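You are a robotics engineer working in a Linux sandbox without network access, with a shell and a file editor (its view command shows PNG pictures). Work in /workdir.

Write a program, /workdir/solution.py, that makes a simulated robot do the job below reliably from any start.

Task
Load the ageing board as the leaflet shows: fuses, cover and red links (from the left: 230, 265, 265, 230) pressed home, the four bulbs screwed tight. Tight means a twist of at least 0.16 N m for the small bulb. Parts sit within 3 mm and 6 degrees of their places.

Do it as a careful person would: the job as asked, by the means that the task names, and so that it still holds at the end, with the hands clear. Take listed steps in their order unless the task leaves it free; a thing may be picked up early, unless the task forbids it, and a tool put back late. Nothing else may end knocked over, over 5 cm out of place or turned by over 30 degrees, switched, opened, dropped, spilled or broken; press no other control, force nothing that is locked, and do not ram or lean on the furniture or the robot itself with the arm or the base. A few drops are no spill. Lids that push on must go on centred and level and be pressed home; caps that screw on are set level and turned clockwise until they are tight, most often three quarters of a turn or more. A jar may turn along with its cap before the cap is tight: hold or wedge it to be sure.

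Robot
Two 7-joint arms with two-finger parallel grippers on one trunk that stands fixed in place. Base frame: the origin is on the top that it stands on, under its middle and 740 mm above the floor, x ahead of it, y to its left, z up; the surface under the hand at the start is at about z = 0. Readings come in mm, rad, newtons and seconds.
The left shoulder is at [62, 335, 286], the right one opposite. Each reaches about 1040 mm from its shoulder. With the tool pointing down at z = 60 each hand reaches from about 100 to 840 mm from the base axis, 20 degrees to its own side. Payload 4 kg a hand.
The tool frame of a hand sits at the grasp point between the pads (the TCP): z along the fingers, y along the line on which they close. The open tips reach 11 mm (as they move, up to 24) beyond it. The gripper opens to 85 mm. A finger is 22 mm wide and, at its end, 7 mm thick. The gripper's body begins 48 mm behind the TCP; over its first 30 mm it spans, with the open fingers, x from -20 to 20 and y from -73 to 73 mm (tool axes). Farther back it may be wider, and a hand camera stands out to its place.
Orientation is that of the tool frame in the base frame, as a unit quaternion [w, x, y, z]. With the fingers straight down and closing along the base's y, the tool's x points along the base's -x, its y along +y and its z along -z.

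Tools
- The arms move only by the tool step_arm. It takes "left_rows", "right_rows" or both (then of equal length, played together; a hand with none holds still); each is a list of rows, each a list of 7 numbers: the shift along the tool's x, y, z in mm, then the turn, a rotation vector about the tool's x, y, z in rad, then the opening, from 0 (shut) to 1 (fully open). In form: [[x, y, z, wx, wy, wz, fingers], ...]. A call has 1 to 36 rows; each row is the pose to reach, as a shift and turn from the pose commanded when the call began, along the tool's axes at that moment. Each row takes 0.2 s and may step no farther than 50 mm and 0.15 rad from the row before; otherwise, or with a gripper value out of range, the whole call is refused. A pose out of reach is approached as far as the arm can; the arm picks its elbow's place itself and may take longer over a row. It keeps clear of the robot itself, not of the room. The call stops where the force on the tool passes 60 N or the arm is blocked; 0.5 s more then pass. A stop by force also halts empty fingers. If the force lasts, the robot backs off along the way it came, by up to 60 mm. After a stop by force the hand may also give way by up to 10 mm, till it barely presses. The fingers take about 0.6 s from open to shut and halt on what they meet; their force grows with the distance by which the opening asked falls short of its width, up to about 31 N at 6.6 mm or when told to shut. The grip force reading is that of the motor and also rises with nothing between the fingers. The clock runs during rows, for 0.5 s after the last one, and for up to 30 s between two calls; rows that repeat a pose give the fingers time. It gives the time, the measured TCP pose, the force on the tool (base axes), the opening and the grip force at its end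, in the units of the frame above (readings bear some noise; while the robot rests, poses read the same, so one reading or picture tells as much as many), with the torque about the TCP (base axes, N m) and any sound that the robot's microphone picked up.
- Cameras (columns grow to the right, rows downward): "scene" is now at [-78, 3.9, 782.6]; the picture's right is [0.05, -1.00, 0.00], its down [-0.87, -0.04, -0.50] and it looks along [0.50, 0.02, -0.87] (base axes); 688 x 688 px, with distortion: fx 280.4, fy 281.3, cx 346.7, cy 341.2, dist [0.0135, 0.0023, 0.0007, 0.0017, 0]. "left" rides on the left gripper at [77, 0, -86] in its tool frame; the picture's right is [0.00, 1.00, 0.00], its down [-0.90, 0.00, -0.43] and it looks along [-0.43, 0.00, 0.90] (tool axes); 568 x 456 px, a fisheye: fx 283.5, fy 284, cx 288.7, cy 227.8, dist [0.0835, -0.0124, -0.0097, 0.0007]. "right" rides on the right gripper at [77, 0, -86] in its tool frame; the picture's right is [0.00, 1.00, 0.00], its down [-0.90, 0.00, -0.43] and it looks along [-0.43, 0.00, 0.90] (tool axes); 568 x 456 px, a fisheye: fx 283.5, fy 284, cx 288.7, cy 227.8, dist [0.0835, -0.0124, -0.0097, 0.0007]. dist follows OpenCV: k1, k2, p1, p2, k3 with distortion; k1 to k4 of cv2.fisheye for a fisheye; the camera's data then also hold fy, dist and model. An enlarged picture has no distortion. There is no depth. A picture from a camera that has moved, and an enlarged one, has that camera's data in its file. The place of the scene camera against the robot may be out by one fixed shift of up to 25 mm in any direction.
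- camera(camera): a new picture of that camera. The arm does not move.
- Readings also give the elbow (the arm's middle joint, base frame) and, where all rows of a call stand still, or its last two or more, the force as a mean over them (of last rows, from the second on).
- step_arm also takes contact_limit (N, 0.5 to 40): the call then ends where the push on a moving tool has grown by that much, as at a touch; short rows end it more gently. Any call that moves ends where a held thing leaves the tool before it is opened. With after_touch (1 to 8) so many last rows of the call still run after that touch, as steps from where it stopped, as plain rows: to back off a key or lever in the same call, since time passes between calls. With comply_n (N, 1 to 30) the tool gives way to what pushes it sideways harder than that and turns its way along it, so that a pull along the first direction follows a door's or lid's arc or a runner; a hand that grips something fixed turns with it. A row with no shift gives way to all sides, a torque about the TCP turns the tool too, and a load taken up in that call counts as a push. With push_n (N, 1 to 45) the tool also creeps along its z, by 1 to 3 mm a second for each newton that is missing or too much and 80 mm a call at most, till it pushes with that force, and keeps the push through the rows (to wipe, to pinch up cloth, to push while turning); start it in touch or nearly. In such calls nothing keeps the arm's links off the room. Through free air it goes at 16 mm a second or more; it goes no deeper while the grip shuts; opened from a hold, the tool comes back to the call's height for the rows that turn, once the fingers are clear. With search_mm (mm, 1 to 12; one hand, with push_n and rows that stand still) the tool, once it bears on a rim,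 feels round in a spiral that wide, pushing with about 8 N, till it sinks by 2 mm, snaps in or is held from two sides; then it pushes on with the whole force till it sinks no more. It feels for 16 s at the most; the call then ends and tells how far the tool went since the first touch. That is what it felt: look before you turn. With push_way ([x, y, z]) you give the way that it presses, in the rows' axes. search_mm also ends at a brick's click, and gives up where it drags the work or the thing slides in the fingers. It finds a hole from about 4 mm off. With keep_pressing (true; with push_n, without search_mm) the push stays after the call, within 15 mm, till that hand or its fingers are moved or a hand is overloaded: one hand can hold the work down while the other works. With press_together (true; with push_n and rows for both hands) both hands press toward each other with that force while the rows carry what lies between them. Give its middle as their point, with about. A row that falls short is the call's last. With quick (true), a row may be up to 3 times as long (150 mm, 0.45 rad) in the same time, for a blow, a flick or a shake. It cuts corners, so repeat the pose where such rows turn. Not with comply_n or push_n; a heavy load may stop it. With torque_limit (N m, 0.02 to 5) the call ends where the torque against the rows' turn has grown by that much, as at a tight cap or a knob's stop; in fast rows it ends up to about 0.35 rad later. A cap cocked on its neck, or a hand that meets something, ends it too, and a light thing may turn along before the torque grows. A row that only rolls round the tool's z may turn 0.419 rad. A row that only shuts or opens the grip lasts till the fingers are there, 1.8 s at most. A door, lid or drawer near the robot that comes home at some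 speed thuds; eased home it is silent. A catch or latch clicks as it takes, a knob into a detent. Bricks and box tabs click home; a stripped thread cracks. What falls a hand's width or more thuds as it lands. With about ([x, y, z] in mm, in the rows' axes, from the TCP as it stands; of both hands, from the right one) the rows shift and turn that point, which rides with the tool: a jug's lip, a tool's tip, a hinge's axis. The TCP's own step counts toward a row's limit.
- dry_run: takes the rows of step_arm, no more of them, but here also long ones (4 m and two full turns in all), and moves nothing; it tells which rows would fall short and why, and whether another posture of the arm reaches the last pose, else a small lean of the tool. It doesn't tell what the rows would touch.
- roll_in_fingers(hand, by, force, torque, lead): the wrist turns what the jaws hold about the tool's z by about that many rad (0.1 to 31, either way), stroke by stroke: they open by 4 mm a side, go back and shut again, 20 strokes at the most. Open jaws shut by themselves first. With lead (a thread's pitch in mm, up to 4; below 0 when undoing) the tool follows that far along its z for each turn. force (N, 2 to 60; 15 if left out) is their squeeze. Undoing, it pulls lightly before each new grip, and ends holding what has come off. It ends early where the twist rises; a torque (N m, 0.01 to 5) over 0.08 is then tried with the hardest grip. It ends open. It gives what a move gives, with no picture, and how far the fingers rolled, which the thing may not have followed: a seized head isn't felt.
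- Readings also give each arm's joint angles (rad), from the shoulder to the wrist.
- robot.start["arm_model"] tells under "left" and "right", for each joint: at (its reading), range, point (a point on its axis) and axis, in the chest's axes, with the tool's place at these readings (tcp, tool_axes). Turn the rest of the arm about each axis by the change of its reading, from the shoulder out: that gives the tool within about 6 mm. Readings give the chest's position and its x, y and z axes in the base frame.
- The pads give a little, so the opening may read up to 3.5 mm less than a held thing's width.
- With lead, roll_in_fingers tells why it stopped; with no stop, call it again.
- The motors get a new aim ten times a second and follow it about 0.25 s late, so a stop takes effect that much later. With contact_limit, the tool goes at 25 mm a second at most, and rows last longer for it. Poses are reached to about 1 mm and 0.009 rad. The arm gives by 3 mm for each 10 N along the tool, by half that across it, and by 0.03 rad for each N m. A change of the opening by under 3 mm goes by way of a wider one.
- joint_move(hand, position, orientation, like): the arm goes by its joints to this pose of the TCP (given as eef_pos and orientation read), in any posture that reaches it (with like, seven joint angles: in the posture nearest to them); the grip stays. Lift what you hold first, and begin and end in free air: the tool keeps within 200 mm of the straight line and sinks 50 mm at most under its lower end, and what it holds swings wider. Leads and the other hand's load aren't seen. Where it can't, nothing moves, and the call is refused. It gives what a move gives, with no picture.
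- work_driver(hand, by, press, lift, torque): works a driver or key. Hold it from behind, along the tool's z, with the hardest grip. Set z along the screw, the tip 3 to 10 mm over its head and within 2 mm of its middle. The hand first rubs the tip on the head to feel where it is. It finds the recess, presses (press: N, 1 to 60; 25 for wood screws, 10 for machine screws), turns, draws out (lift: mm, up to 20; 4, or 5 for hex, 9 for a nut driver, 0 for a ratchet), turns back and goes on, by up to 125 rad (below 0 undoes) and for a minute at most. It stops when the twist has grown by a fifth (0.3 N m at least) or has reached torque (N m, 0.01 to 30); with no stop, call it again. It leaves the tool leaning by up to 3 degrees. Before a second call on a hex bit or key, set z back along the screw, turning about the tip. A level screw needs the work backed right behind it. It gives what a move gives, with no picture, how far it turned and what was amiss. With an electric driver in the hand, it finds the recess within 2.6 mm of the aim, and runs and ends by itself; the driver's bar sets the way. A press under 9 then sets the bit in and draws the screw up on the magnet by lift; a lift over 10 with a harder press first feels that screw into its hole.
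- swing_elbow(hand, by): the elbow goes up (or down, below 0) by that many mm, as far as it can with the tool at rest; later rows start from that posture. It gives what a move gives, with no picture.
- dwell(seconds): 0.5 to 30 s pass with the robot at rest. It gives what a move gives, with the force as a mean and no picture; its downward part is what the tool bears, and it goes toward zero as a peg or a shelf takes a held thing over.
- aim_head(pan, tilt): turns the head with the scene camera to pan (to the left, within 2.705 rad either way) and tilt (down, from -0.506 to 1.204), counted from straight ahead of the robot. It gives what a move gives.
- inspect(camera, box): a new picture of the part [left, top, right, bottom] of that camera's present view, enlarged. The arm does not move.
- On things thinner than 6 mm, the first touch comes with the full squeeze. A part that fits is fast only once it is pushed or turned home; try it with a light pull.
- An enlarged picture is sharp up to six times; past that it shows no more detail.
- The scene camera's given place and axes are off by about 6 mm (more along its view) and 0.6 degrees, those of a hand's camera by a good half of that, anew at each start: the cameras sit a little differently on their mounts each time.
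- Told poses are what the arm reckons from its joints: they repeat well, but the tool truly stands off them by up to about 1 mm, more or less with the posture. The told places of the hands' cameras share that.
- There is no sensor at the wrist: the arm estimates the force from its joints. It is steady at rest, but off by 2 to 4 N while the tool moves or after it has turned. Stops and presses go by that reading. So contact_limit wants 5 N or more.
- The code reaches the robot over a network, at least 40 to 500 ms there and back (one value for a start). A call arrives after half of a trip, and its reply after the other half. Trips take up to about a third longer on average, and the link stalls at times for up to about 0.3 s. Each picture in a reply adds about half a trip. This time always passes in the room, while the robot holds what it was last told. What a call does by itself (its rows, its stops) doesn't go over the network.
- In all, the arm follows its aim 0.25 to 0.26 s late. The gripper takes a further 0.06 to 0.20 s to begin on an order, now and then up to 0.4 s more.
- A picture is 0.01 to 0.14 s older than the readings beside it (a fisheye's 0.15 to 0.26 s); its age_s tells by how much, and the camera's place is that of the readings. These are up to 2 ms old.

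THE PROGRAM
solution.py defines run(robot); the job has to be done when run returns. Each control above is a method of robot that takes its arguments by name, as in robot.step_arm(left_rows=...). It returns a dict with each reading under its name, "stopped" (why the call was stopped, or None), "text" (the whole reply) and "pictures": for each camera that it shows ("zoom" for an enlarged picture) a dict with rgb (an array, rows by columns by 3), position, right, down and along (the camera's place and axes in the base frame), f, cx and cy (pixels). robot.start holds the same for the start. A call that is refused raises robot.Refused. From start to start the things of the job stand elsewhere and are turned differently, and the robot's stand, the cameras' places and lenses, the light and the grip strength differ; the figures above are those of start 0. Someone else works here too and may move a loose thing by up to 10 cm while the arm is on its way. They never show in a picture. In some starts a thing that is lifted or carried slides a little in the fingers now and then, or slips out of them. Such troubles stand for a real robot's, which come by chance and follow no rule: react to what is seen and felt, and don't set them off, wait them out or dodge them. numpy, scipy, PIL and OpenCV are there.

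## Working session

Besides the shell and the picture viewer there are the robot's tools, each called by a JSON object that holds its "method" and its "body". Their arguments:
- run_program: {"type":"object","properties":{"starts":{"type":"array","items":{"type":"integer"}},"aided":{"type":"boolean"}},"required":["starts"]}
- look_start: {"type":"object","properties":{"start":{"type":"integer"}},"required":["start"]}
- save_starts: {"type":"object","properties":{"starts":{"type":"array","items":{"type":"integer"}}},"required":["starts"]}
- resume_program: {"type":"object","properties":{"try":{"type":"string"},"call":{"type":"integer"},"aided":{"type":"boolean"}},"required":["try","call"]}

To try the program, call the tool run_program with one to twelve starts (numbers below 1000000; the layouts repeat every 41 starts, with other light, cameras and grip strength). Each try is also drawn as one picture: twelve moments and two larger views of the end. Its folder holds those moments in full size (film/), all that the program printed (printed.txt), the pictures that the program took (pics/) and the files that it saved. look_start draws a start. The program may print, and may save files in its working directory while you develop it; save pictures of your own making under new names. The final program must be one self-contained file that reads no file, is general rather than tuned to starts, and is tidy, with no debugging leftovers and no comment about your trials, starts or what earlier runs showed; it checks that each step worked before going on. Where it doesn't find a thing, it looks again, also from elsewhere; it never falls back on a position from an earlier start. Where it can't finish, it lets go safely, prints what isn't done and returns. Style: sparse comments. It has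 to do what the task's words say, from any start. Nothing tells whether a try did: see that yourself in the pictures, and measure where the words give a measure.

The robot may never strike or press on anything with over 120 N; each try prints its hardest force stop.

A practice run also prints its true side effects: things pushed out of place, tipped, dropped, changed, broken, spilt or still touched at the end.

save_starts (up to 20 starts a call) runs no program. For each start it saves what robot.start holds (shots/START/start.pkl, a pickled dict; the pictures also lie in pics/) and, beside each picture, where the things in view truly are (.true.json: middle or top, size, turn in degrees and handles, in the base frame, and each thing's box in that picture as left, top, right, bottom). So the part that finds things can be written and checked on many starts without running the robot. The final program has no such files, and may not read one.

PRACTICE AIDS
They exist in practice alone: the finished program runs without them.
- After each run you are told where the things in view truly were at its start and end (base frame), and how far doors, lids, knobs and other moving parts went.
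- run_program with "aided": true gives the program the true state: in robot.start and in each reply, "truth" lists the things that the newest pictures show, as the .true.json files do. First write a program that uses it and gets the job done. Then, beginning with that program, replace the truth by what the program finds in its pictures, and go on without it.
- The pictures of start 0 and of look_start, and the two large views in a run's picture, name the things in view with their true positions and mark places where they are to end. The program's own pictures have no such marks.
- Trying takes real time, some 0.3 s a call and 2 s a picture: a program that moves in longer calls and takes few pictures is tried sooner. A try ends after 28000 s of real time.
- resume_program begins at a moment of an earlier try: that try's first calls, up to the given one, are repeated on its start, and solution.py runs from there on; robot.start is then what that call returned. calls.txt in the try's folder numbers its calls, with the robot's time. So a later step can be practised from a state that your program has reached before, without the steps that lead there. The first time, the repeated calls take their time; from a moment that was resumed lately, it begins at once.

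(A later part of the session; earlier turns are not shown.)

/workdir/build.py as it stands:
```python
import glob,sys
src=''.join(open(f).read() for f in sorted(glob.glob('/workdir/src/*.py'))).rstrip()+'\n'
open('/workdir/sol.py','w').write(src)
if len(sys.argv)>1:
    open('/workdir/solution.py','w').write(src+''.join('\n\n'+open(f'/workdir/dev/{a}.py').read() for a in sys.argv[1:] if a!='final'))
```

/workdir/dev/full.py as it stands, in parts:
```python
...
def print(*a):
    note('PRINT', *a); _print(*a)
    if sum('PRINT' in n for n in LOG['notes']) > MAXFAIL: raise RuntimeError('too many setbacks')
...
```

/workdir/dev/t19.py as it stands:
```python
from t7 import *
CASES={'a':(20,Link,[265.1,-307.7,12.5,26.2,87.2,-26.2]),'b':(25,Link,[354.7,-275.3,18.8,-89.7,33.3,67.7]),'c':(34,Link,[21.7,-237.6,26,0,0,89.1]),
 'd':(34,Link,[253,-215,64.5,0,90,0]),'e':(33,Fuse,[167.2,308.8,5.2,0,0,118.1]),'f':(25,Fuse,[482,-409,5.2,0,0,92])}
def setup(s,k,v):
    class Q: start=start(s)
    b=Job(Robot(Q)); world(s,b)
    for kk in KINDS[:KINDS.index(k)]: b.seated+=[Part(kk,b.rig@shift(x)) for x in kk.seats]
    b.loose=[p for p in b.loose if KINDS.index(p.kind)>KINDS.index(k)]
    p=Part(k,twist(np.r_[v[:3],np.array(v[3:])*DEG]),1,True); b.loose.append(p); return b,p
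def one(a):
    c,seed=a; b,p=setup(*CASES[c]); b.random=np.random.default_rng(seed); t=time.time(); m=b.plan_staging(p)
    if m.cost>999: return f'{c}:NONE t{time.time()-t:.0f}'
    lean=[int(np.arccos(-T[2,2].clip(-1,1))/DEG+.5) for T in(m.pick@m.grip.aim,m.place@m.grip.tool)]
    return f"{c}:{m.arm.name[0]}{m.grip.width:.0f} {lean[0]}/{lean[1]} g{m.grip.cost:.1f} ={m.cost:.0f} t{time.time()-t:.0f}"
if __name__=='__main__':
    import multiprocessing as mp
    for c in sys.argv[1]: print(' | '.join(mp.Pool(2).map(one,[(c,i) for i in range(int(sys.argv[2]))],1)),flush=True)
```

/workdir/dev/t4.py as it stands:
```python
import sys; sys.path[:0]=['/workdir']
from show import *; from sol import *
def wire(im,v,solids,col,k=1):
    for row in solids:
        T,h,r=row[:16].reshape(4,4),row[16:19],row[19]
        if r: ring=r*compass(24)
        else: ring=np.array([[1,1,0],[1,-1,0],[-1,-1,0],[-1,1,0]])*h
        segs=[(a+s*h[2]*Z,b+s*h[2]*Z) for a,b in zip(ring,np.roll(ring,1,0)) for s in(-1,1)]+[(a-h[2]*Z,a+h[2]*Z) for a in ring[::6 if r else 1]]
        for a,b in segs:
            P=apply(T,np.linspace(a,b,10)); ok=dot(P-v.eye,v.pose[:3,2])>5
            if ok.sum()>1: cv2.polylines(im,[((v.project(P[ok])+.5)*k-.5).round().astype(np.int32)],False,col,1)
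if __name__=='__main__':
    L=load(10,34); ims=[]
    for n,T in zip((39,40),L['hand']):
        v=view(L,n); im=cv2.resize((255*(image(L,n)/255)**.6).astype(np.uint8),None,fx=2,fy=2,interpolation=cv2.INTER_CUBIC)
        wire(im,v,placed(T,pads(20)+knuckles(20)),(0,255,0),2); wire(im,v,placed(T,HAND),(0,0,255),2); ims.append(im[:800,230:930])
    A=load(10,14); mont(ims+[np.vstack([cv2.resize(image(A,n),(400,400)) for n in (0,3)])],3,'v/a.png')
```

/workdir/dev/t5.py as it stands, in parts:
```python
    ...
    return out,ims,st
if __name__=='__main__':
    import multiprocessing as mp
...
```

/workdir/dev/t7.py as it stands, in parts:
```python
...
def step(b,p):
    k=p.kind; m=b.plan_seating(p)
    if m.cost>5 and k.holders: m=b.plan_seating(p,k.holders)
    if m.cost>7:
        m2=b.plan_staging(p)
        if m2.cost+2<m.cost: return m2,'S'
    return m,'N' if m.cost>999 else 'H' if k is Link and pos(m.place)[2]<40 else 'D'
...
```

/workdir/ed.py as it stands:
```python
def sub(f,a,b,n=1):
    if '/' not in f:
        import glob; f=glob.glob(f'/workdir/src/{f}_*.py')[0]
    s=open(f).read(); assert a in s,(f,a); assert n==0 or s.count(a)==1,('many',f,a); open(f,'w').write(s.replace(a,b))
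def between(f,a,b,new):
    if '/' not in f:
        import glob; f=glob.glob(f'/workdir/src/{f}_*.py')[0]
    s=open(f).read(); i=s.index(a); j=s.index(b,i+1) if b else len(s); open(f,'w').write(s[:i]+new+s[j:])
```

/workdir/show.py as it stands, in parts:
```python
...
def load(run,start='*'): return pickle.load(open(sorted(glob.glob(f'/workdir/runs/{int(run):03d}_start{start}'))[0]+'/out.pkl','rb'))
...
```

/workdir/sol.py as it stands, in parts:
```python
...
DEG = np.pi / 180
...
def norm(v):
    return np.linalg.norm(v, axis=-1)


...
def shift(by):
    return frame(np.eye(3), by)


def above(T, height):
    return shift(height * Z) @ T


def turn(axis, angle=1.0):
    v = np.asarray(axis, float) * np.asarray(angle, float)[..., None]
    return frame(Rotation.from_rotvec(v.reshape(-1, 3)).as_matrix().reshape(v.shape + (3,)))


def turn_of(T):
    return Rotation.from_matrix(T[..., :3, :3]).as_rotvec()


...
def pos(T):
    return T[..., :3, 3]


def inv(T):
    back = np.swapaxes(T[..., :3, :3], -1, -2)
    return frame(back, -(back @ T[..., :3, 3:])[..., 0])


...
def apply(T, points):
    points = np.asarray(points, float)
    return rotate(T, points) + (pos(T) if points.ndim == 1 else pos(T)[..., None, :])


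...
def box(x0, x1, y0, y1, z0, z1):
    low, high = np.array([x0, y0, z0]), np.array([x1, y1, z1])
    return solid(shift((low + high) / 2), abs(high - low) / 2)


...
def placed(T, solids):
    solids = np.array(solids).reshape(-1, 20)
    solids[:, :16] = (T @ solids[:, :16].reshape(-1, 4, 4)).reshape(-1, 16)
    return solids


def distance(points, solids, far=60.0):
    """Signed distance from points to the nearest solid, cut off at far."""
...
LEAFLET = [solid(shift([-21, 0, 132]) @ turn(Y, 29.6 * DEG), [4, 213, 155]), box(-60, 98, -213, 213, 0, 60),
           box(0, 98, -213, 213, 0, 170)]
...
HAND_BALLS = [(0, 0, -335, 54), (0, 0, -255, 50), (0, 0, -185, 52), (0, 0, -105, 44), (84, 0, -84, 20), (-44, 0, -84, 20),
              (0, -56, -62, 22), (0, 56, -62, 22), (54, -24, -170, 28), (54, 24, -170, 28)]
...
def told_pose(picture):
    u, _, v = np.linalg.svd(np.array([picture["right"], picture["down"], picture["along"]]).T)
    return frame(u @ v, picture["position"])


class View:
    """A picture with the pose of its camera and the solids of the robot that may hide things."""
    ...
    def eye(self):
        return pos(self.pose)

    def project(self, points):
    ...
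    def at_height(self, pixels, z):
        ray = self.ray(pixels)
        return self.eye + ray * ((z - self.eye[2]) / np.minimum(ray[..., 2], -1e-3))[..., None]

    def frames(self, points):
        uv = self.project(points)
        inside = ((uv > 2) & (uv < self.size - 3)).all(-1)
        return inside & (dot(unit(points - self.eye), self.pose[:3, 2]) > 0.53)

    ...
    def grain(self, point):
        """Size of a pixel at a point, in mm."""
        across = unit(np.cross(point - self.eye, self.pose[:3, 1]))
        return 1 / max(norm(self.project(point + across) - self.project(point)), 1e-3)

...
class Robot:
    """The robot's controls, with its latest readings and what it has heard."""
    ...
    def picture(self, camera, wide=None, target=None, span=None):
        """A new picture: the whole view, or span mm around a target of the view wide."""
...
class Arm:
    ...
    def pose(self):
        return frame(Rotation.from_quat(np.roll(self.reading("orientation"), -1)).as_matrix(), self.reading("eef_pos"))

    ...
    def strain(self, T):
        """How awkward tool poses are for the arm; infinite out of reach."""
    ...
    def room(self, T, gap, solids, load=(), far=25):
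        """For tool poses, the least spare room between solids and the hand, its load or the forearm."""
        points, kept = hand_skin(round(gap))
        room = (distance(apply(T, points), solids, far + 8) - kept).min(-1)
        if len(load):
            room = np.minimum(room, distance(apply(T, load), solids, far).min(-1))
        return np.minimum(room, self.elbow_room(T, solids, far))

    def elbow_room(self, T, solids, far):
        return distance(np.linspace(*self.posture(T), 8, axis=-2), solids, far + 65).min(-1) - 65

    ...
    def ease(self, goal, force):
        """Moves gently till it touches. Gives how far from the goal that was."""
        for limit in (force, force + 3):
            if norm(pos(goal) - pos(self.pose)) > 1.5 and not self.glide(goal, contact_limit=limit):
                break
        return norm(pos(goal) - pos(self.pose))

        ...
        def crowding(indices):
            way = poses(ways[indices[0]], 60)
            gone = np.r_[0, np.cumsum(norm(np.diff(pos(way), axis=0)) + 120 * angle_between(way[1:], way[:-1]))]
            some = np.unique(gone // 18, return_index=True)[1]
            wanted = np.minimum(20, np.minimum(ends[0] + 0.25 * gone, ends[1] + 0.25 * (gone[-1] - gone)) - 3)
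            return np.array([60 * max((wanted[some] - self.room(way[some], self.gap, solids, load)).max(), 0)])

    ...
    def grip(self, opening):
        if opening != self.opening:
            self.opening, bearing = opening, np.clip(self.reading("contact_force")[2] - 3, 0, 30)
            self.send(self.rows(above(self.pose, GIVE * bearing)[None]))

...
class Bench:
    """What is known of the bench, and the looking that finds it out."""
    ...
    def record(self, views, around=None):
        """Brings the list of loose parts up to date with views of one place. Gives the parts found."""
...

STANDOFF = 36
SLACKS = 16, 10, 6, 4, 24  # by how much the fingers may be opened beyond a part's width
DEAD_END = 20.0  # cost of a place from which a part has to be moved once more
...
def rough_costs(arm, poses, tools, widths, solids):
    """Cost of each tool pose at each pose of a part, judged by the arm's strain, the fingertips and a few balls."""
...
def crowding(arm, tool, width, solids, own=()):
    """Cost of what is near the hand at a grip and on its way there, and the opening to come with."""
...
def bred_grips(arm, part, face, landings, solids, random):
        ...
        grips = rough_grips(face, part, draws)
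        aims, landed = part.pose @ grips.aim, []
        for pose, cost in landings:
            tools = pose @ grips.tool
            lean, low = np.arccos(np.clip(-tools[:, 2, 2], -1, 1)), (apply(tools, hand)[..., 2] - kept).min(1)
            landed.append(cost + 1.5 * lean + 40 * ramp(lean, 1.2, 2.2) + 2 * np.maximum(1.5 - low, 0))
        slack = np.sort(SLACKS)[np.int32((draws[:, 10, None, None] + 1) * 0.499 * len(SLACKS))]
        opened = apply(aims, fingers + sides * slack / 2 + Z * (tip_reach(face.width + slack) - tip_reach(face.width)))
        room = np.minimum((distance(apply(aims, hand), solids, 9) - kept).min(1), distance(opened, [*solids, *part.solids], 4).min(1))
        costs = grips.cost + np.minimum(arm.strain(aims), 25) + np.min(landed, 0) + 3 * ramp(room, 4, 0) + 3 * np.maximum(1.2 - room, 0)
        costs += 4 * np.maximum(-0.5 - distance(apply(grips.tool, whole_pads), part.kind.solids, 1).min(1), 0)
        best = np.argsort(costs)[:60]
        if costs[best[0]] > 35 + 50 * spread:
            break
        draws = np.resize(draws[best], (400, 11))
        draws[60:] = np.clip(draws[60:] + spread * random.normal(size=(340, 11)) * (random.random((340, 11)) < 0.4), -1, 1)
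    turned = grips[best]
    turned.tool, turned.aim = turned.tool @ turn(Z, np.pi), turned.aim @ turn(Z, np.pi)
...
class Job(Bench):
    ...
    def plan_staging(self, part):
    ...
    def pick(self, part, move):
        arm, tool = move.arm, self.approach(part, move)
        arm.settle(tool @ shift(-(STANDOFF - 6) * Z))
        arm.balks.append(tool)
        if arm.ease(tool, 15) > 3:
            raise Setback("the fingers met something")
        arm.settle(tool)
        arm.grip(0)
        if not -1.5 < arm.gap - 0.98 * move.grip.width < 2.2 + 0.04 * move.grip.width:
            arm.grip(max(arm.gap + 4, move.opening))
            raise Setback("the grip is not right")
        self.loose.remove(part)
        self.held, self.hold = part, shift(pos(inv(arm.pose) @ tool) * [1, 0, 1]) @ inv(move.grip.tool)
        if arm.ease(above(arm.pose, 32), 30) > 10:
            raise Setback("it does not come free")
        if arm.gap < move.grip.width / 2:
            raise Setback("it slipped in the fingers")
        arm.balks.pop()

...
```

```bash
cd /workdir && cat > dev/t36.py <<'E'
from t5 import *
import glob,json
def pics(folder):
    out={}
    for f in glob.glob(folder+'/pics/*.json'):
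        n=int(os.path.basename(f).split('_')[0]); out[n]=(json.load(open(f)),f[:-4]+'png')
    return dict(sorted(out.items()))
def vw(e,blue=1):
    p=dict(e[0],rgb=cv2.imread(e[1])[...,::-1].copy()); return View(p,told_pose(p),[],blue)
if __name__=='__main__':
    P=pics('runs/022_start206'); tgt=np.array([567,-82,8.]); ims=[]
    print(list(P)[:400])
    for n,e in P.items():
        if n<240 or n>420: continue
        v=vw(e)
        if v.frames(tgt[None])[0]:
            u=v.project(tgt).astype(int); h=int(60/v.grain(tgt))
            im=cv2.copyMakeBorder(v.picture['rgb'],h,h,h,h,0)[u[1]:u[1]+2*h,u[0]:u[0]+2*h,::-1]
            im=cv2.resize(im,(240,240),interpolation=cv2.INTER_CUBIC); cv2.putText(im,f'{n} {v.eye.astype(int)}',(3,15),0,.45,(0,255,255),1); ims.append(im)
    ims=ims[:20]; ims+=[ims[0]*0]*(-len(ims)%5)
    cv2.imwrite('v/a.png',np.vstack([np.hstack(ims[i:i+5]) for i in range(0,len(ims),5)]))
E
python3 dev/t36.py
```

```text
[0, 4, 5, 8, 11, 14, 17, 18, 19, 21, 22, 24, 25, 30, 34, 37, 40, 44, 47, 50, 54, 57, 61, 63, 68, 77, 85, 93, 98, 102, 108, 117, 123, 126, 127, 128, 129, 130, 131, 132, 137, 139, 142, 149, 157, 164, 173, 175, 179, 186, 192, 196, 211, 213, 216, 223, 231, 236, 242, 244, 247, 254, 261, 264, 266, 269, 276, 286, 292, 297, 299, 302, 314, 316, 319, 322, 323, 324, 325, 326, 327, 328, 331, 334, 340, 346, 356, 362, 367, 369, 372, 379, 386, 390, 391, 392, 393, 394, 395, 396, 399, 401, 403, 406, 408, 410, 412, 414, 416, 422, 426, 428, 430, 432, 435, 437, 439, 441, 443, 447, 449, 452, 455, 456, 457, 458, 459, 460, 461, 463, 465, 467, 469, 472, 474, 476, 478, 480, 482, 485, 490, 494, 496, 498, 500, 503, 505, 507, 510, 511, 512, 513, 514, 515, 516, 518, 520, 522, 524, 526, 529, 533, 537, 539, 541, 543, 546, 548, 550, 552, 554, 557, 558, 559, 560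, 561, 562, 563, 565, 567, 569, 571, 573, 575, 578, 580, 582, 584, 588, 591, 593, 596, 598, 600, 602, 604, 606, 609, 610, 611, 612, 613, 614, 615, 617, 619, 621, 623, 625, 627, 629, 632, 634, 636, 638, 641, 644, 647, 649, 652, 654, 656, 658, 661, 662, 663, 664, 665, 666, 667, 669, 671, 673, 675, 677, 679, 681, 683, 685, 688, 692, 696, 698, 700, 702, 704, 706, 708, 710, 714, 715, 716, 717, 718, 719, 720, 722, 724, 726, 728, 730, 732, 734, 738, 742, 744, 746, 748, 750, 752, 754, 756, 759, 760, 761, 762, 763, 764, 765, 767, 769, 771, 773, 775, 777, 779, 781, 783, 785, 790, 794, 796, 798, 800, 802, 804, 806, 808, 811, 812, 813, 814, 815, 816, 817, 819, 821, 823, 825, 827, 829, 831, 835, 839, 841, 843, 845, 847, 849, 851, 853, 856, 858, 860, 862, 863, 864, 865, 866, 867, 868, 870, 872, 875, 877, 879, 881, 883, 885, 887, 889, 893, 898, 900, 902, 904, 906, 908, 910, 912, 915, 916, 917, 918, 919, 920, 921, 923, 925, 927, 929, 931, 933, 935, 937, 941, 944, 947, 950, 952, 954, 956, 961, 963, 965, 967, 970, 974, 976, 978, 980, 981, 982, 983, 984, 985, 986, 988, 990, 992, 994, 996, 998, 1000, 1002, 1006, 1009, 1012, 1014, 1017]
```

View /workdir/v/a.png

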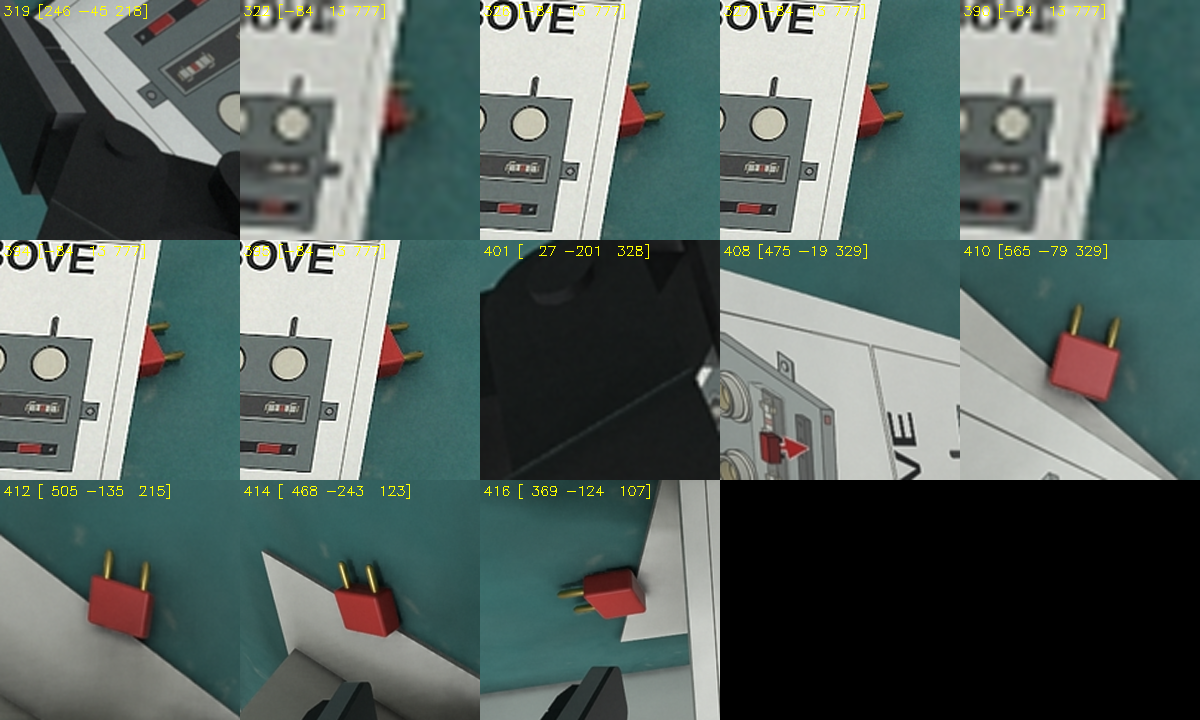

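```bash
cd /workdir && cat > dev/t37.py <<'E'
from t36 import *
import sol
P=pics('runs/022_start206'); tgt=np.array([567,-82,8.])
b=Bench(Robot(R)); b.rig=shift([295,70,0]); b.leaflet=shift([532,143,0])@turn(Z,6*DEG)
vs=[vw(P[n]) for n in (412,414,416)]
_m=sol.measure
def m(*a):
    p=_m(*a); print('   measure',p.kind.name,pos(p.pose).round(1),round(p.agree,2),p.sure); return p
sol.measure=m
for k in (2,3):
    b.loose=[]; print([(p.kind.name,pos(p.pose).round(1),p.agree) for p in b.record(vs[:k],tgt)])
ims=[]
for n in (410,412,414,416,408,322):
    v=vw(P[n]); im=v.picture['rgb'][...,::-1].copy(); wire(im,v,placed(b.leaflet,LEAFLET),(0,255,255)); ims.append(cv2.resize(im,(500,500)))
cv2.imwrite('v/a.png',np.vstack([np.hstack(ims[:3]),np.hstack(ims[3:])]))
E
python3 dev/t37.py; grep -n LEAFLET src/*.py
```

```text
   measure link [564.4 -78.1   6.5] 0.58 True
   measure link [562.  -82.4  17.2] 0.53 True
   measure link [563.2 -80.   11.3] 0.3 True
   measure link [564.4 -78.1   6.5] 0.58 True
   measure link [554.9 -85.2  11.3] 0.37 True
   measure bulb [537.4 -50.5  17.2] -0.4 False
[]
   measure link [564.4 -76.8   6.5] 0.42 True
   measure link [564.2 -76.2   6.2] 0.27 True
   measure link [563.8 -75.4   6.5] 0.31 True
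   measure link [563.2 -78.8   8.5] 0.38 True
[]
src/b_models.py:96:LEAFLET = [solid(shift([-21, 0, 132]) @ turn(Y, 29.6 * DEG), [4, 213, 155]), box(-60, 98, -213, 213, 0, 60),
src/b_models.py:98:LEAFLET_OUTLINE = panel([(-96, 210, 1), (-96, -210, 1), (54, -210, 264), (54, 210, 264)], LIGHT, 45)
src/d_fit.py:185:    guess = poses[likeness(LEAFLET_OUTLINE, poses, [view], 10).argmax()]
src/d_fit.py:186:    return fit(LEAFLET_OUTLINE, guess, [view], (16, 10, 6), (20, 20, 0, 0, 0, 0.1), solids)
src/g_bench.py:21:        for pose, shape in ((self.rig, RIG + SURROUNDS), (self.leaflet, LEAFLET)):
src/g_bench.py:133:            decoys = [*placed(self.rig, decoys), *placed(self.leaflet, LEAFLET[:1]),
```

View /workdir/v/a.png

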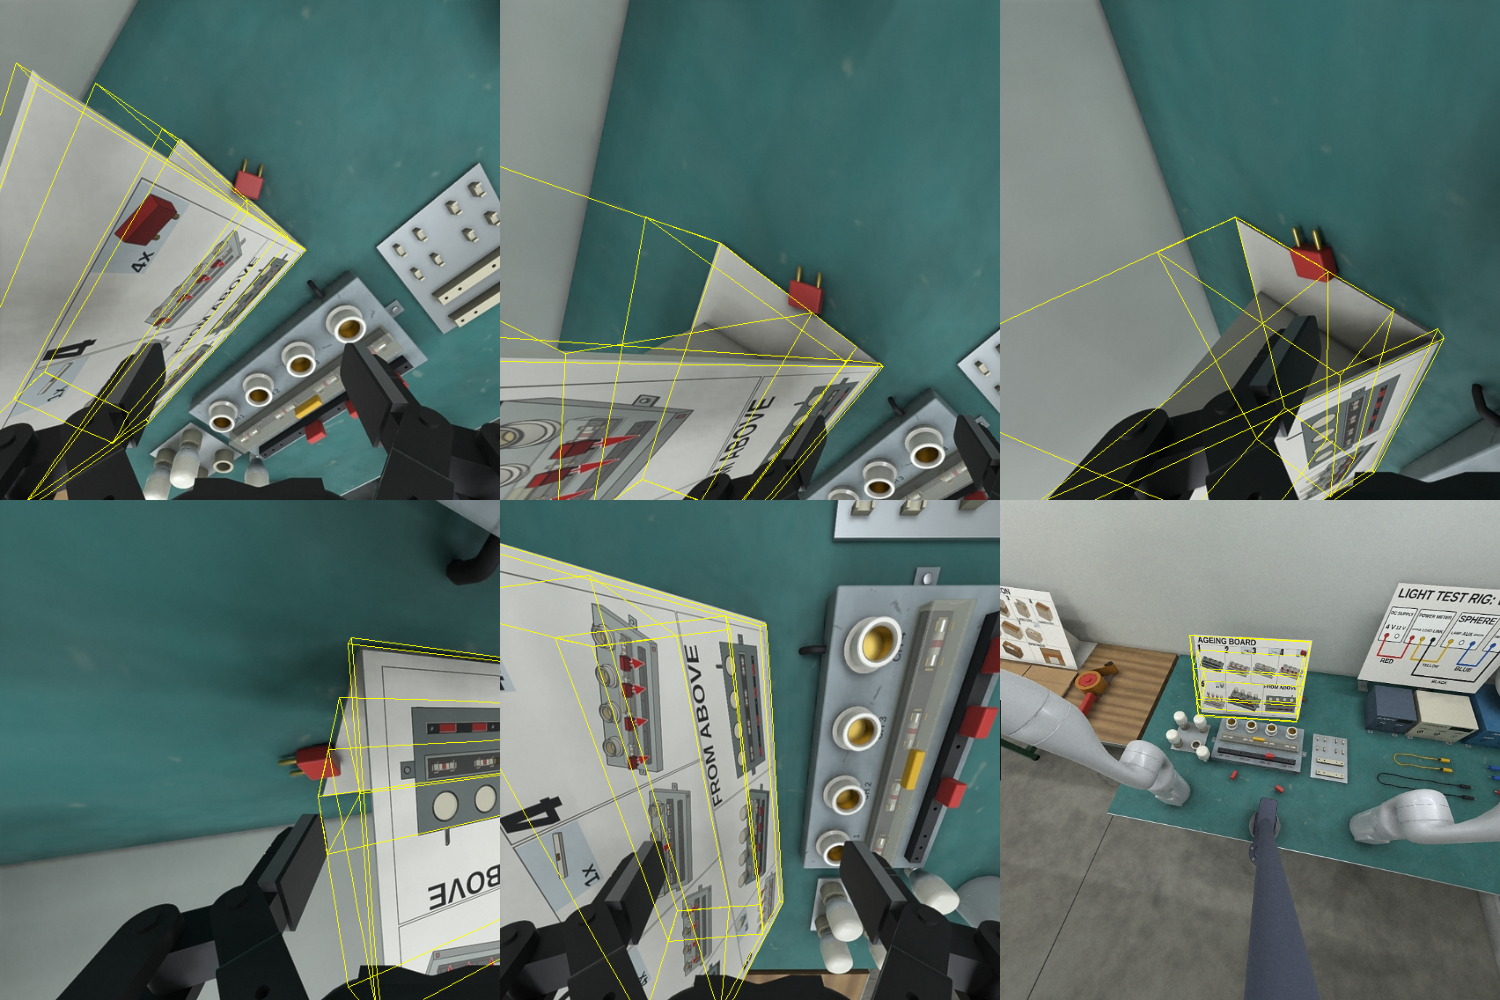

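```bash
cd /workdir && cat > dev/t38.py <<'E'
from t36 import *
P=pics('runs/022_start206')
Lf=shift([532,143,0])@turn(Z,6*DEG)
for n,pts in ((412,[(197,322),(221,243)]),(414,[(257,290),(236,218)])):
    v=vw(P[n]); print(v.size)
    for p in pts: print(n,p,apply(inv(Lf),v.at_height(np.array(p)*v.size/500,2)))
ims=[]
C=[(n,apply(inv(Lf),e[0]['position'])) for n,e in P.items()]
C=[n for n,c in C if abs(c[1])>240 and c[0]>-60 and vw(P[n]).frames(apply(Lf,[[60,200*np.sign(c[1]),40]]))[0]]
print(C)
seen=[]
for n in [414]+C:
    v=vw(P[n])
    if any(norm(v.eye-s)<25 for s in seen): continue
    seen.append(v.eye)
    im=cv2.convertScaleAbs(v.picture['rgb'][...,::-1].copy(),alpha=1.4)
    wire(im,v,placed(Lf,[box(-96,98,-210,210,0,2),LEAFLET[0]]),(0,255,255)); im=cv2.resize(im,(500,500)); cv2.putText(im,str(n),(3,15),0,.5,(0,255,255),1); ims.append(im)
ims=ims[:6]; ims+=[ims[0]*0]*(-len(ims)%3)
cv2.imwrite('v/a.png',np.vstack([np.hstack(ims[i:i+3]) for i in range(0,len(ims),3)]))
E
python3 dev/t38.py
```

```text
[568 568]
412 (197, 322) [  94.09 -124.11    2.  ]
412 (221, 243) [  96.28 -213.77    2.  ]
[568 568]
414 (257, 290) [  89.76 -126.4     2.  ]
414 (236, 218) [  94.13 -214.54    2.  ]
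[47, 412, 441, 478, 482, 524, 580, 584, 600, 632, 636, 683, 773, 781, 785, 847, 877, 885, 889, 965, 967, 970, 974, 976, 978, 1049, 1053, 1114, 1148, 1152, 1205, 1209, 1251, 1259, 1302, 1368, 1391, 1399, 1403]
```

View /workdir/v/a.png

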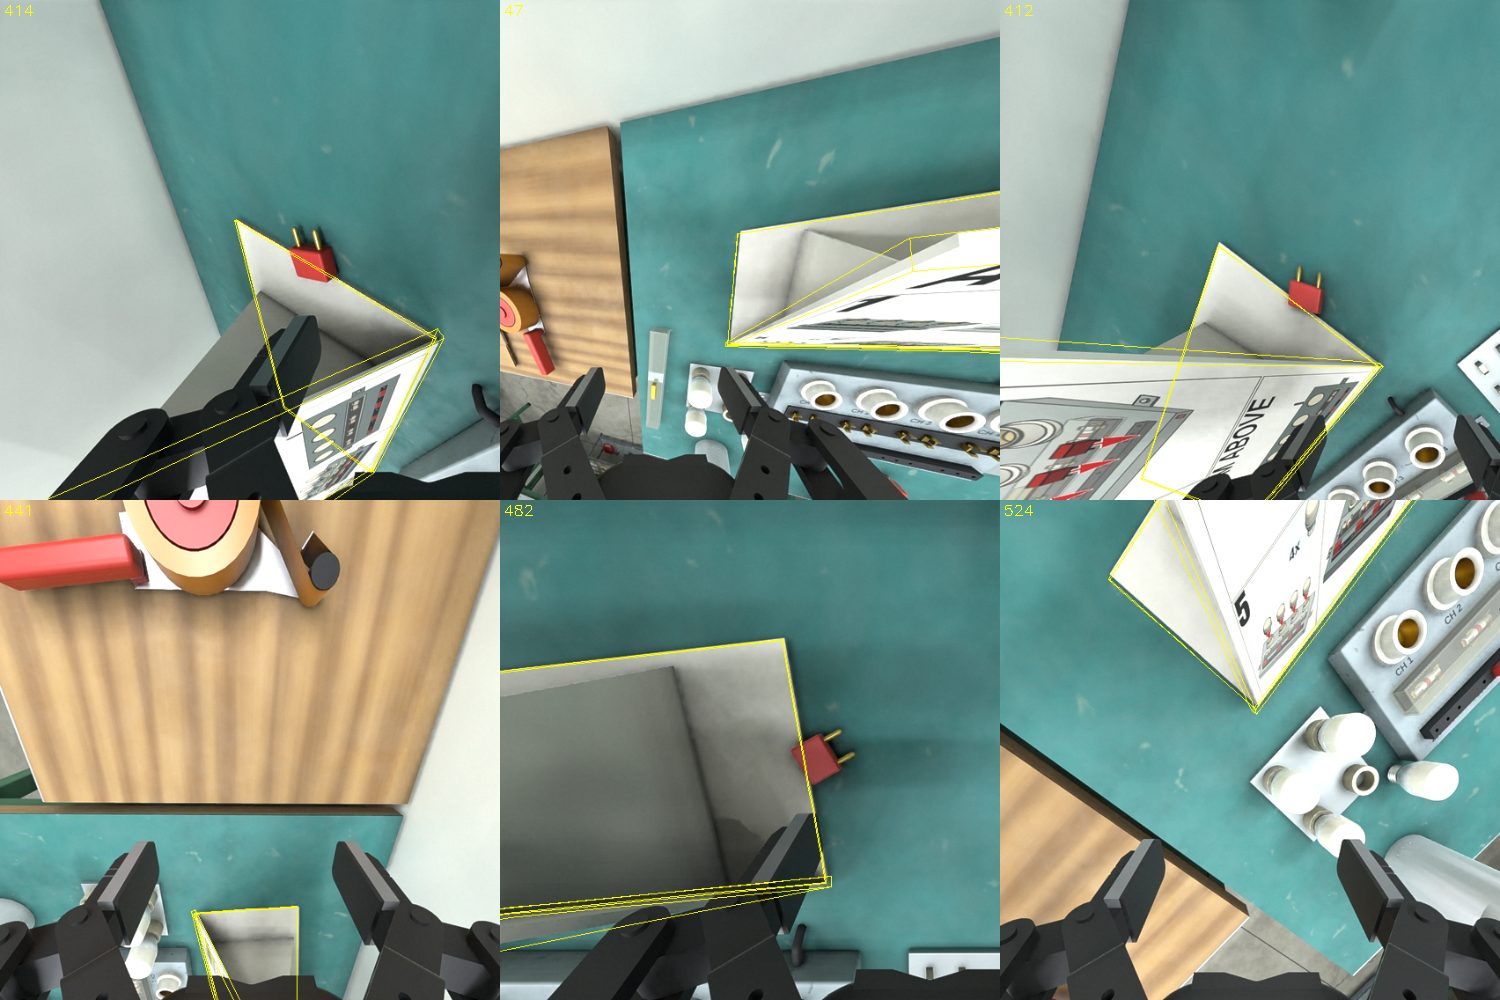

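```bash
cd /workdir && cat > e_tmp.py <<'E'
from ed import *
sub('b','''[4, 213, 155]), box(-60, 98, -213, 213, 0, 60),
           box(0, 98, -213, 213, 0, 170)]''','''[4, 213, 155]), box(-96, 98, -213, 213, 0, 2),
           box(-60, 98, -135, 135, 0, 60), box(0, 98, -135, 135, 0, 170)]''')
E
python3 e_tmp.py; python3 build.py; grep -n -A1 "^LEAFLET =" sol.py; cat > dev/t37.py <<'E'
from t36 import *
import sol
from t19 import setup,step
P=pics('runs/022_start206'); tgt=np.array([567,-82,8.])
b=Bench(Robot(R)); b.rig=shift([295,70,0]); b.leaflet=shift([532,143,0])@turn(Z,6*DEG)
vs=[vw(P[n]) for n in (412,414,416)]
for n in (410,482,524,441,47,325,327):
    b.loose=[]; print(n,[(p.kind.name,pos(p.pose).round(),round(p.agree,2)) for p in b.record([vw(P[n])]) if p.pose[0,3]>420])
for k in (3,2):
    b.loose=[]; F=b.record(vs[:k],tgt); print([(p.kind.name,pos(p.pose).round(1),p.agree) for p in F])
b,p=setup(206%41,Link,[*pos(F[0].pose),*turn_of(F[0].pose)/DEG]); b.leaflet=shift([532,143,0])@turn(Z,6*DEG); print(pos(b.rig))
for n in range(4):
    m,d=step(b,p); print(d,m.cost,m.arm.name,m.grip.width if m.cost<99 else 0)
    if m.cost>99 or d=='D': break
    p.pose=m.place
E
python3 dev/t37.py
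```

```text
285:LEAFLET = [solid(shift([-21, 0, 132]) @ turn(Y, 29.6 * DEG), [4, 213, 155]), box(-96, 98, -213, 213, 0, 2),
286-           box(-60, 98, -135, 135, 0, 60), box(0, 98, -135, 135, 0, 170)]
410 [('link', array([564., -81.,   7.]), np.float64(1.0))]
482 [('link', array([566., -79.,  12.]), np.float64(1.0))]
524 []
441 []
47 []
325 []
327 []
[('link', array([563.2, -78.2,   8.4]), np.float64(0.8036324786324786))]
[('link', array([563.6, -79. ,   8.3]), np.float64(0.9375))]
[295.  70.   0.]
N inf right 0
```

```bash
cd /workdir && cat > dev/t39.py <<'E'
from t36 import *
import sol
from t19 import setup,step
P=pics('runs/022_start206'); tgt=np.array([567,-82,8.])
b=Bench(Robot(R)); b.rig=shift([295,70,0]); b.leaflet=shift([532,143,0])@turn(Z,6*DEG)
F=b.record([vw(P[n]) for n in (412,414)],tgt)
v=[*pos(F[0].pose),*turn_of(F[0].pose)/DEG]; print(np.round(v,1), F[0].pose.round(2))
b,p=setup(1,Link,v); print(b.leaflet.round(2)); b.leaflet=shift([532,143,0])@turn(Z,6*DEG)
_b=sol.bred_grips
def bg(arm,part,face,landings,solids,random):
    g,l=_b(arm,part,face,landings,solids,random); T=part.pose@g.aim
    rc=rough_costs(arm,part.pose[None],g.aim,g.width,solids)[0]
    print(arm.name,face.width,'land',l[:3].round(1),'cost',g.cost[:3].round(1),'strain',arm.strain(T[:3]).round(1),'z',T[0,:3,2].round(2),'rough',np.isfinite(rc).sum(),'elbow',arm.elbow_room(T[:3],solids,9).round(),
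      'balls',[int(distance(apply(T[0],m),solids,r+7)-r) for *m,r in HAND_BALLS],[round(float(crowding(arm,T[k],g.width[k],solids,part.solids)[0]),1) for k in range(5)])
    return g,l
sol.bred_grips=bg
print(b.plan_staging(p).cost)
E
python3 dev/t39.py
```

```text
[563.6 -79.    8.3 -43.1 -75.9 -51.1] [[  0.02   0.88  -0.48 563.58]
 [ -0.11   0.48   0.87 -79.  ]
 [  0.99   0.03   0.11   8.31]
 [  0.     0.     0.     1.  ]]
[[  0.99  -0.1    0.   532.  ]
 [  0.1    0.99   0.   143.  ]
 [  0.     0.     1.     0.  ]
 [  0.     0.     0.     1.  ]]
right 13 land [5.5 5.7 6. ] cost [4.8 4.2 4.2] strain [ 3. inf inf] z [ 0.72 -0.68 -0.12] rough 0 elbow [-57. -36. -51.] balls [-55, -64, -32, -45, -46, -12, -39, -24, -25, -15] [inf, inf, inf, inf, inf]
right 30 land [9.6 9.7 9.6] cost [2.  2.3 2.2] strain [0.6 0.6 0.6] z [-0.19  0.33 -0.92] rough 41 elbow [9. 9. 9.] balls [7, 7, 7, 7, 7, 7, 7, 7, 7, 7] [inf, inf, inf, inf, inf]
right 38 land [9.3 9.3 9.3] cost [6.1 5.9 5. ] strain [0.2 0.2 0.2] z [-0.03  0.16 -0.99] rough 0 elbow [9. 9. 9.] balls [7, 7, 5, 3, 7, 7, 7, 7, 7, 7] [inf, inf, inf, inf, inf]
left 13 land [5.3 5.5 5.5] cost [2.8 2.7 4.6] strain [inf inf inf] z [ 0.98 -0.1  -0.2 ] rough 0 elbow [-39. -39. -52.] balls [-18, -45, -62, -20, 0, -15, -12, -42, 7, -17] [inf, inf, inf, inf, inf]
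left 30 land [9.2 9.7 9.7] cost [1.8 3.  2.8] strain [1.3 inf inf] z [-0.04  0.11 -0.99] rough 0 elbow [9. 1. 2.] balls [7, 7, -16, -9, 7, -5, 7, 7, 7, 7] [inf, inf, inf, inf, inf]
left 38 land [9.2 5.8 5.8] cost [2.9 2.6 2.6] strain [3.5 1.5 1.5] z [ 0.03  0.18 -0.98] rough 0 elbow [9. 9. 9.] balls [7, 7, 2, 0, 7, 7, 7, 7, 7, 7] [inf, inf, inf, inf, inf]
inf
```

```bash
cd /workdir && cat > e_tmp.py <<'E'
from ed import *
sub('dev/t39.py','''    return g,l
''','''    for k in (0,1,5):
        tool=T[k]; way=np.array([above(tool, 32), tool, above(tool, 3), *(tool @ shift(-STANDOFF * k * Z) for k in (0.3, 0.6, 1))])
        print('    shut',arm.room(way[:3],face.width,solids,far=5).round(1),[arm.room(way[1:],face.width+s,[*solids,*part.solids],far=5).round(1).tolist() for s in (4,10)])
    return g,l
''')
E
python3 e_tmp.py; python3 dev/t39.py | grep -A3 "right 3" | cut -c1-250
```

```text
right 30 land [9.6 9.7 9.6] cost [2.  2.3 2.2] strain [0.6 0.6 0.6] z [-0.19  0.33 -0.92] rough 41 elbow [9. 9. 9.] balls [7, 7, 7, 7, 7, 7, 7, 7, 7, 7] [inf, inf, inf, inf, inf]
    shut [-3.7  2.8  2.8] [[1.3, 1.3, 2.1, 4.1, 5.0], [3.5, 2.8, 2.7, 4.1, 5.0]]
    shut [-3.6  3.2  2.3] [[1.7, 1.8, 1.7, 4.7, 1.7], [3.7, 2.3, 2.6, 4.7, 1.7]]
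    shut [-3.5  3.1  2.3] [[1.8, 1.8, 1.7, 4.9, 1.5], [3.8, 2.3, 2.7, 4.9, 1.5]]
right 38 land [9.3 9.3 9.3] cost [6.1 5.9 5. ] strain [0.2 0.2 0.2] z [-0.03  0.16 -0.99] rough 0 elbow [9. 9. 9.] balls [7, 7, 5, 3, 7, 7, 7, 7, 7, 7] [inf, inf, inf, inf, inf]
    shut [-6.3  0.3 -0.4] [[-5.8, -4.2, -1.7, -6.9, -6.0], [-3.9, -3.1, -1.7, -6.9, -6.0]]
    shut [-6.3  0.2 -0.4] [[-5.7, -4.3, -1.7, -6.9, -5.9], [-3.9, -3.2, -1.7, -6.9, -5.9]]
    shut [-6.6  0.1  0.3] [[-5.7, -4.3, -1.4, -6.6, -5.6], [-4.6, -3.2, -1.4, -6.6, -5.6]]
```

```bash
cd /workdir && cat > e_tmp.py <<'E'
from ed import *
sub('h','STANDOFF = 36\n','STANDOFF, LIFT = 36, 32\n')
sub('h','[above(tool, 32), tool,','[above(tool, LIFT), tool,')
sub('i','arm.ease(above(arm.pose, 32), 30) > 10','arm.ease(above(arm.pose, LIFT), 30) > 10')
sub('h','''        room = np.minimum((distance(apply(aims, hand), solids, 9) - kept).min(1), distance(opened, [*solids, *part.solids], 4).min(1))
''','''        room = np.min([(distance(apply(aims, hand), solids, 9) - kept).min(1), distance(opened, [*solids, *part.solids], 4).min(1),
                       distance(apply(above(aims, LIFT), hand[len(tips):]), solids, 9).min(1) - 5], 0)
''')
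E
python3 e_tmp.py; python3 build.py; time python3 dev/t37.py | tail -4; cat dev/t26.py dev/drop.py
```

```text
[('link', array([563.6, -79. ,   8.3]), np.float64(0.9375))]
[295.  70.   0.]
S 15.596063432621033 right 30.0
D 8.721806105389227 left 30.0
from t19 import *
def one(a):
    s,x,y,yaw,rest=a; b,p=setup(s,Cover,[0]*6); p.pose=b.rig@shift([x,y,0])@turn(Z,yaw*DEG)@Cover.rests[rest]; out=f'{a} clear {distance(skin(p.solids,5)+5*Z,b.solids(but=p)).min():.0f} '
    for n in range(3):
        t=time.time()
        try: m,d=step(b,p)
        except Exception as e: return out+repr(e)
        if m.cost>999: return out+'NONE'
        lean=[int(np.arccos(-T[2,2].clip(-1,1))/DEG+.5) for T in(m.pick@m.grip.aim,m.place@m.grip.tool)]
        out+=f" | {d}{m.arm.name[0]}{m.grip.width:.0f} {lean[0]}/{lean[1]} g{m.grip.cost:.1f} ={m.cost:.0f} up{m.place[2,2]:.1f} t{time.time()-t:.0f}"; p.pose=m.place
        if d=='D': break
    return out
if __name__=='__main__':
    import multiprocessing as mp
    C=[(37,-60,470,0,2),(37,-60,470,90,2),(37,-60,470,270,2),(2,150,0,0,2),(2,150,0,180,2),(2,-150,0,0,2),(2,-150,0,180,2),(2,150,0,0,1),(2,150,0,180,1),(2,-150,0,0,1),(2,-150,0,180,1),(37,-60,470,90,1),(37,-60,470,270,1)]
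    for r in mp.Pool(2).imap(one,C): print(r,flush=True)
MAXFAIL, MAXWALL = 24, 5200
DROP = {}
_carry, _follow = Job.carry, Arm.follow
def carry(self, arm, goal):
    rng = DROP.setdefault('rng', np.random.default_rng(int(self.robot.start['pictures']['scene']['rgb'].sum())))
    DROP['now'] = DROP.get(self.held.kind, 0) < 1 and rng.random() < {Fuse: .15, Cover: .9, Link: .25, Bulb: .3}[self.held.kind]
    DROP['kind'] = self.held.kind
    try: _carry(self, arm, goal)
    finally: DROP['now'] = False
def follow(self, poses, **k):
    if not DROP.get('now'): return _follow(self, poses, **k)
    DROP['now'] = False; DROP[DROP['kind']] = DROP.get(DROP['kind'], 0) + 1
    gone = np.r_[0, np.cumsum(norm(np.diff(pos(poses), axis=0)))]
    _follow(self, poses[:max(2, np.searchsorted(gone, gone[-1] * DROP['rng'].uniform(.1, 1)))], **k)
    note('DROP', DROP['kind'].name, six(self.pose))
    self.grip(self.gap + 12); self.grip(0)
    raise Setback('DROPPED')
Job.carry, Arm.follow = carry, follow
real	1m12.267s
user	1m11.512s
sys	0m0.729s
```

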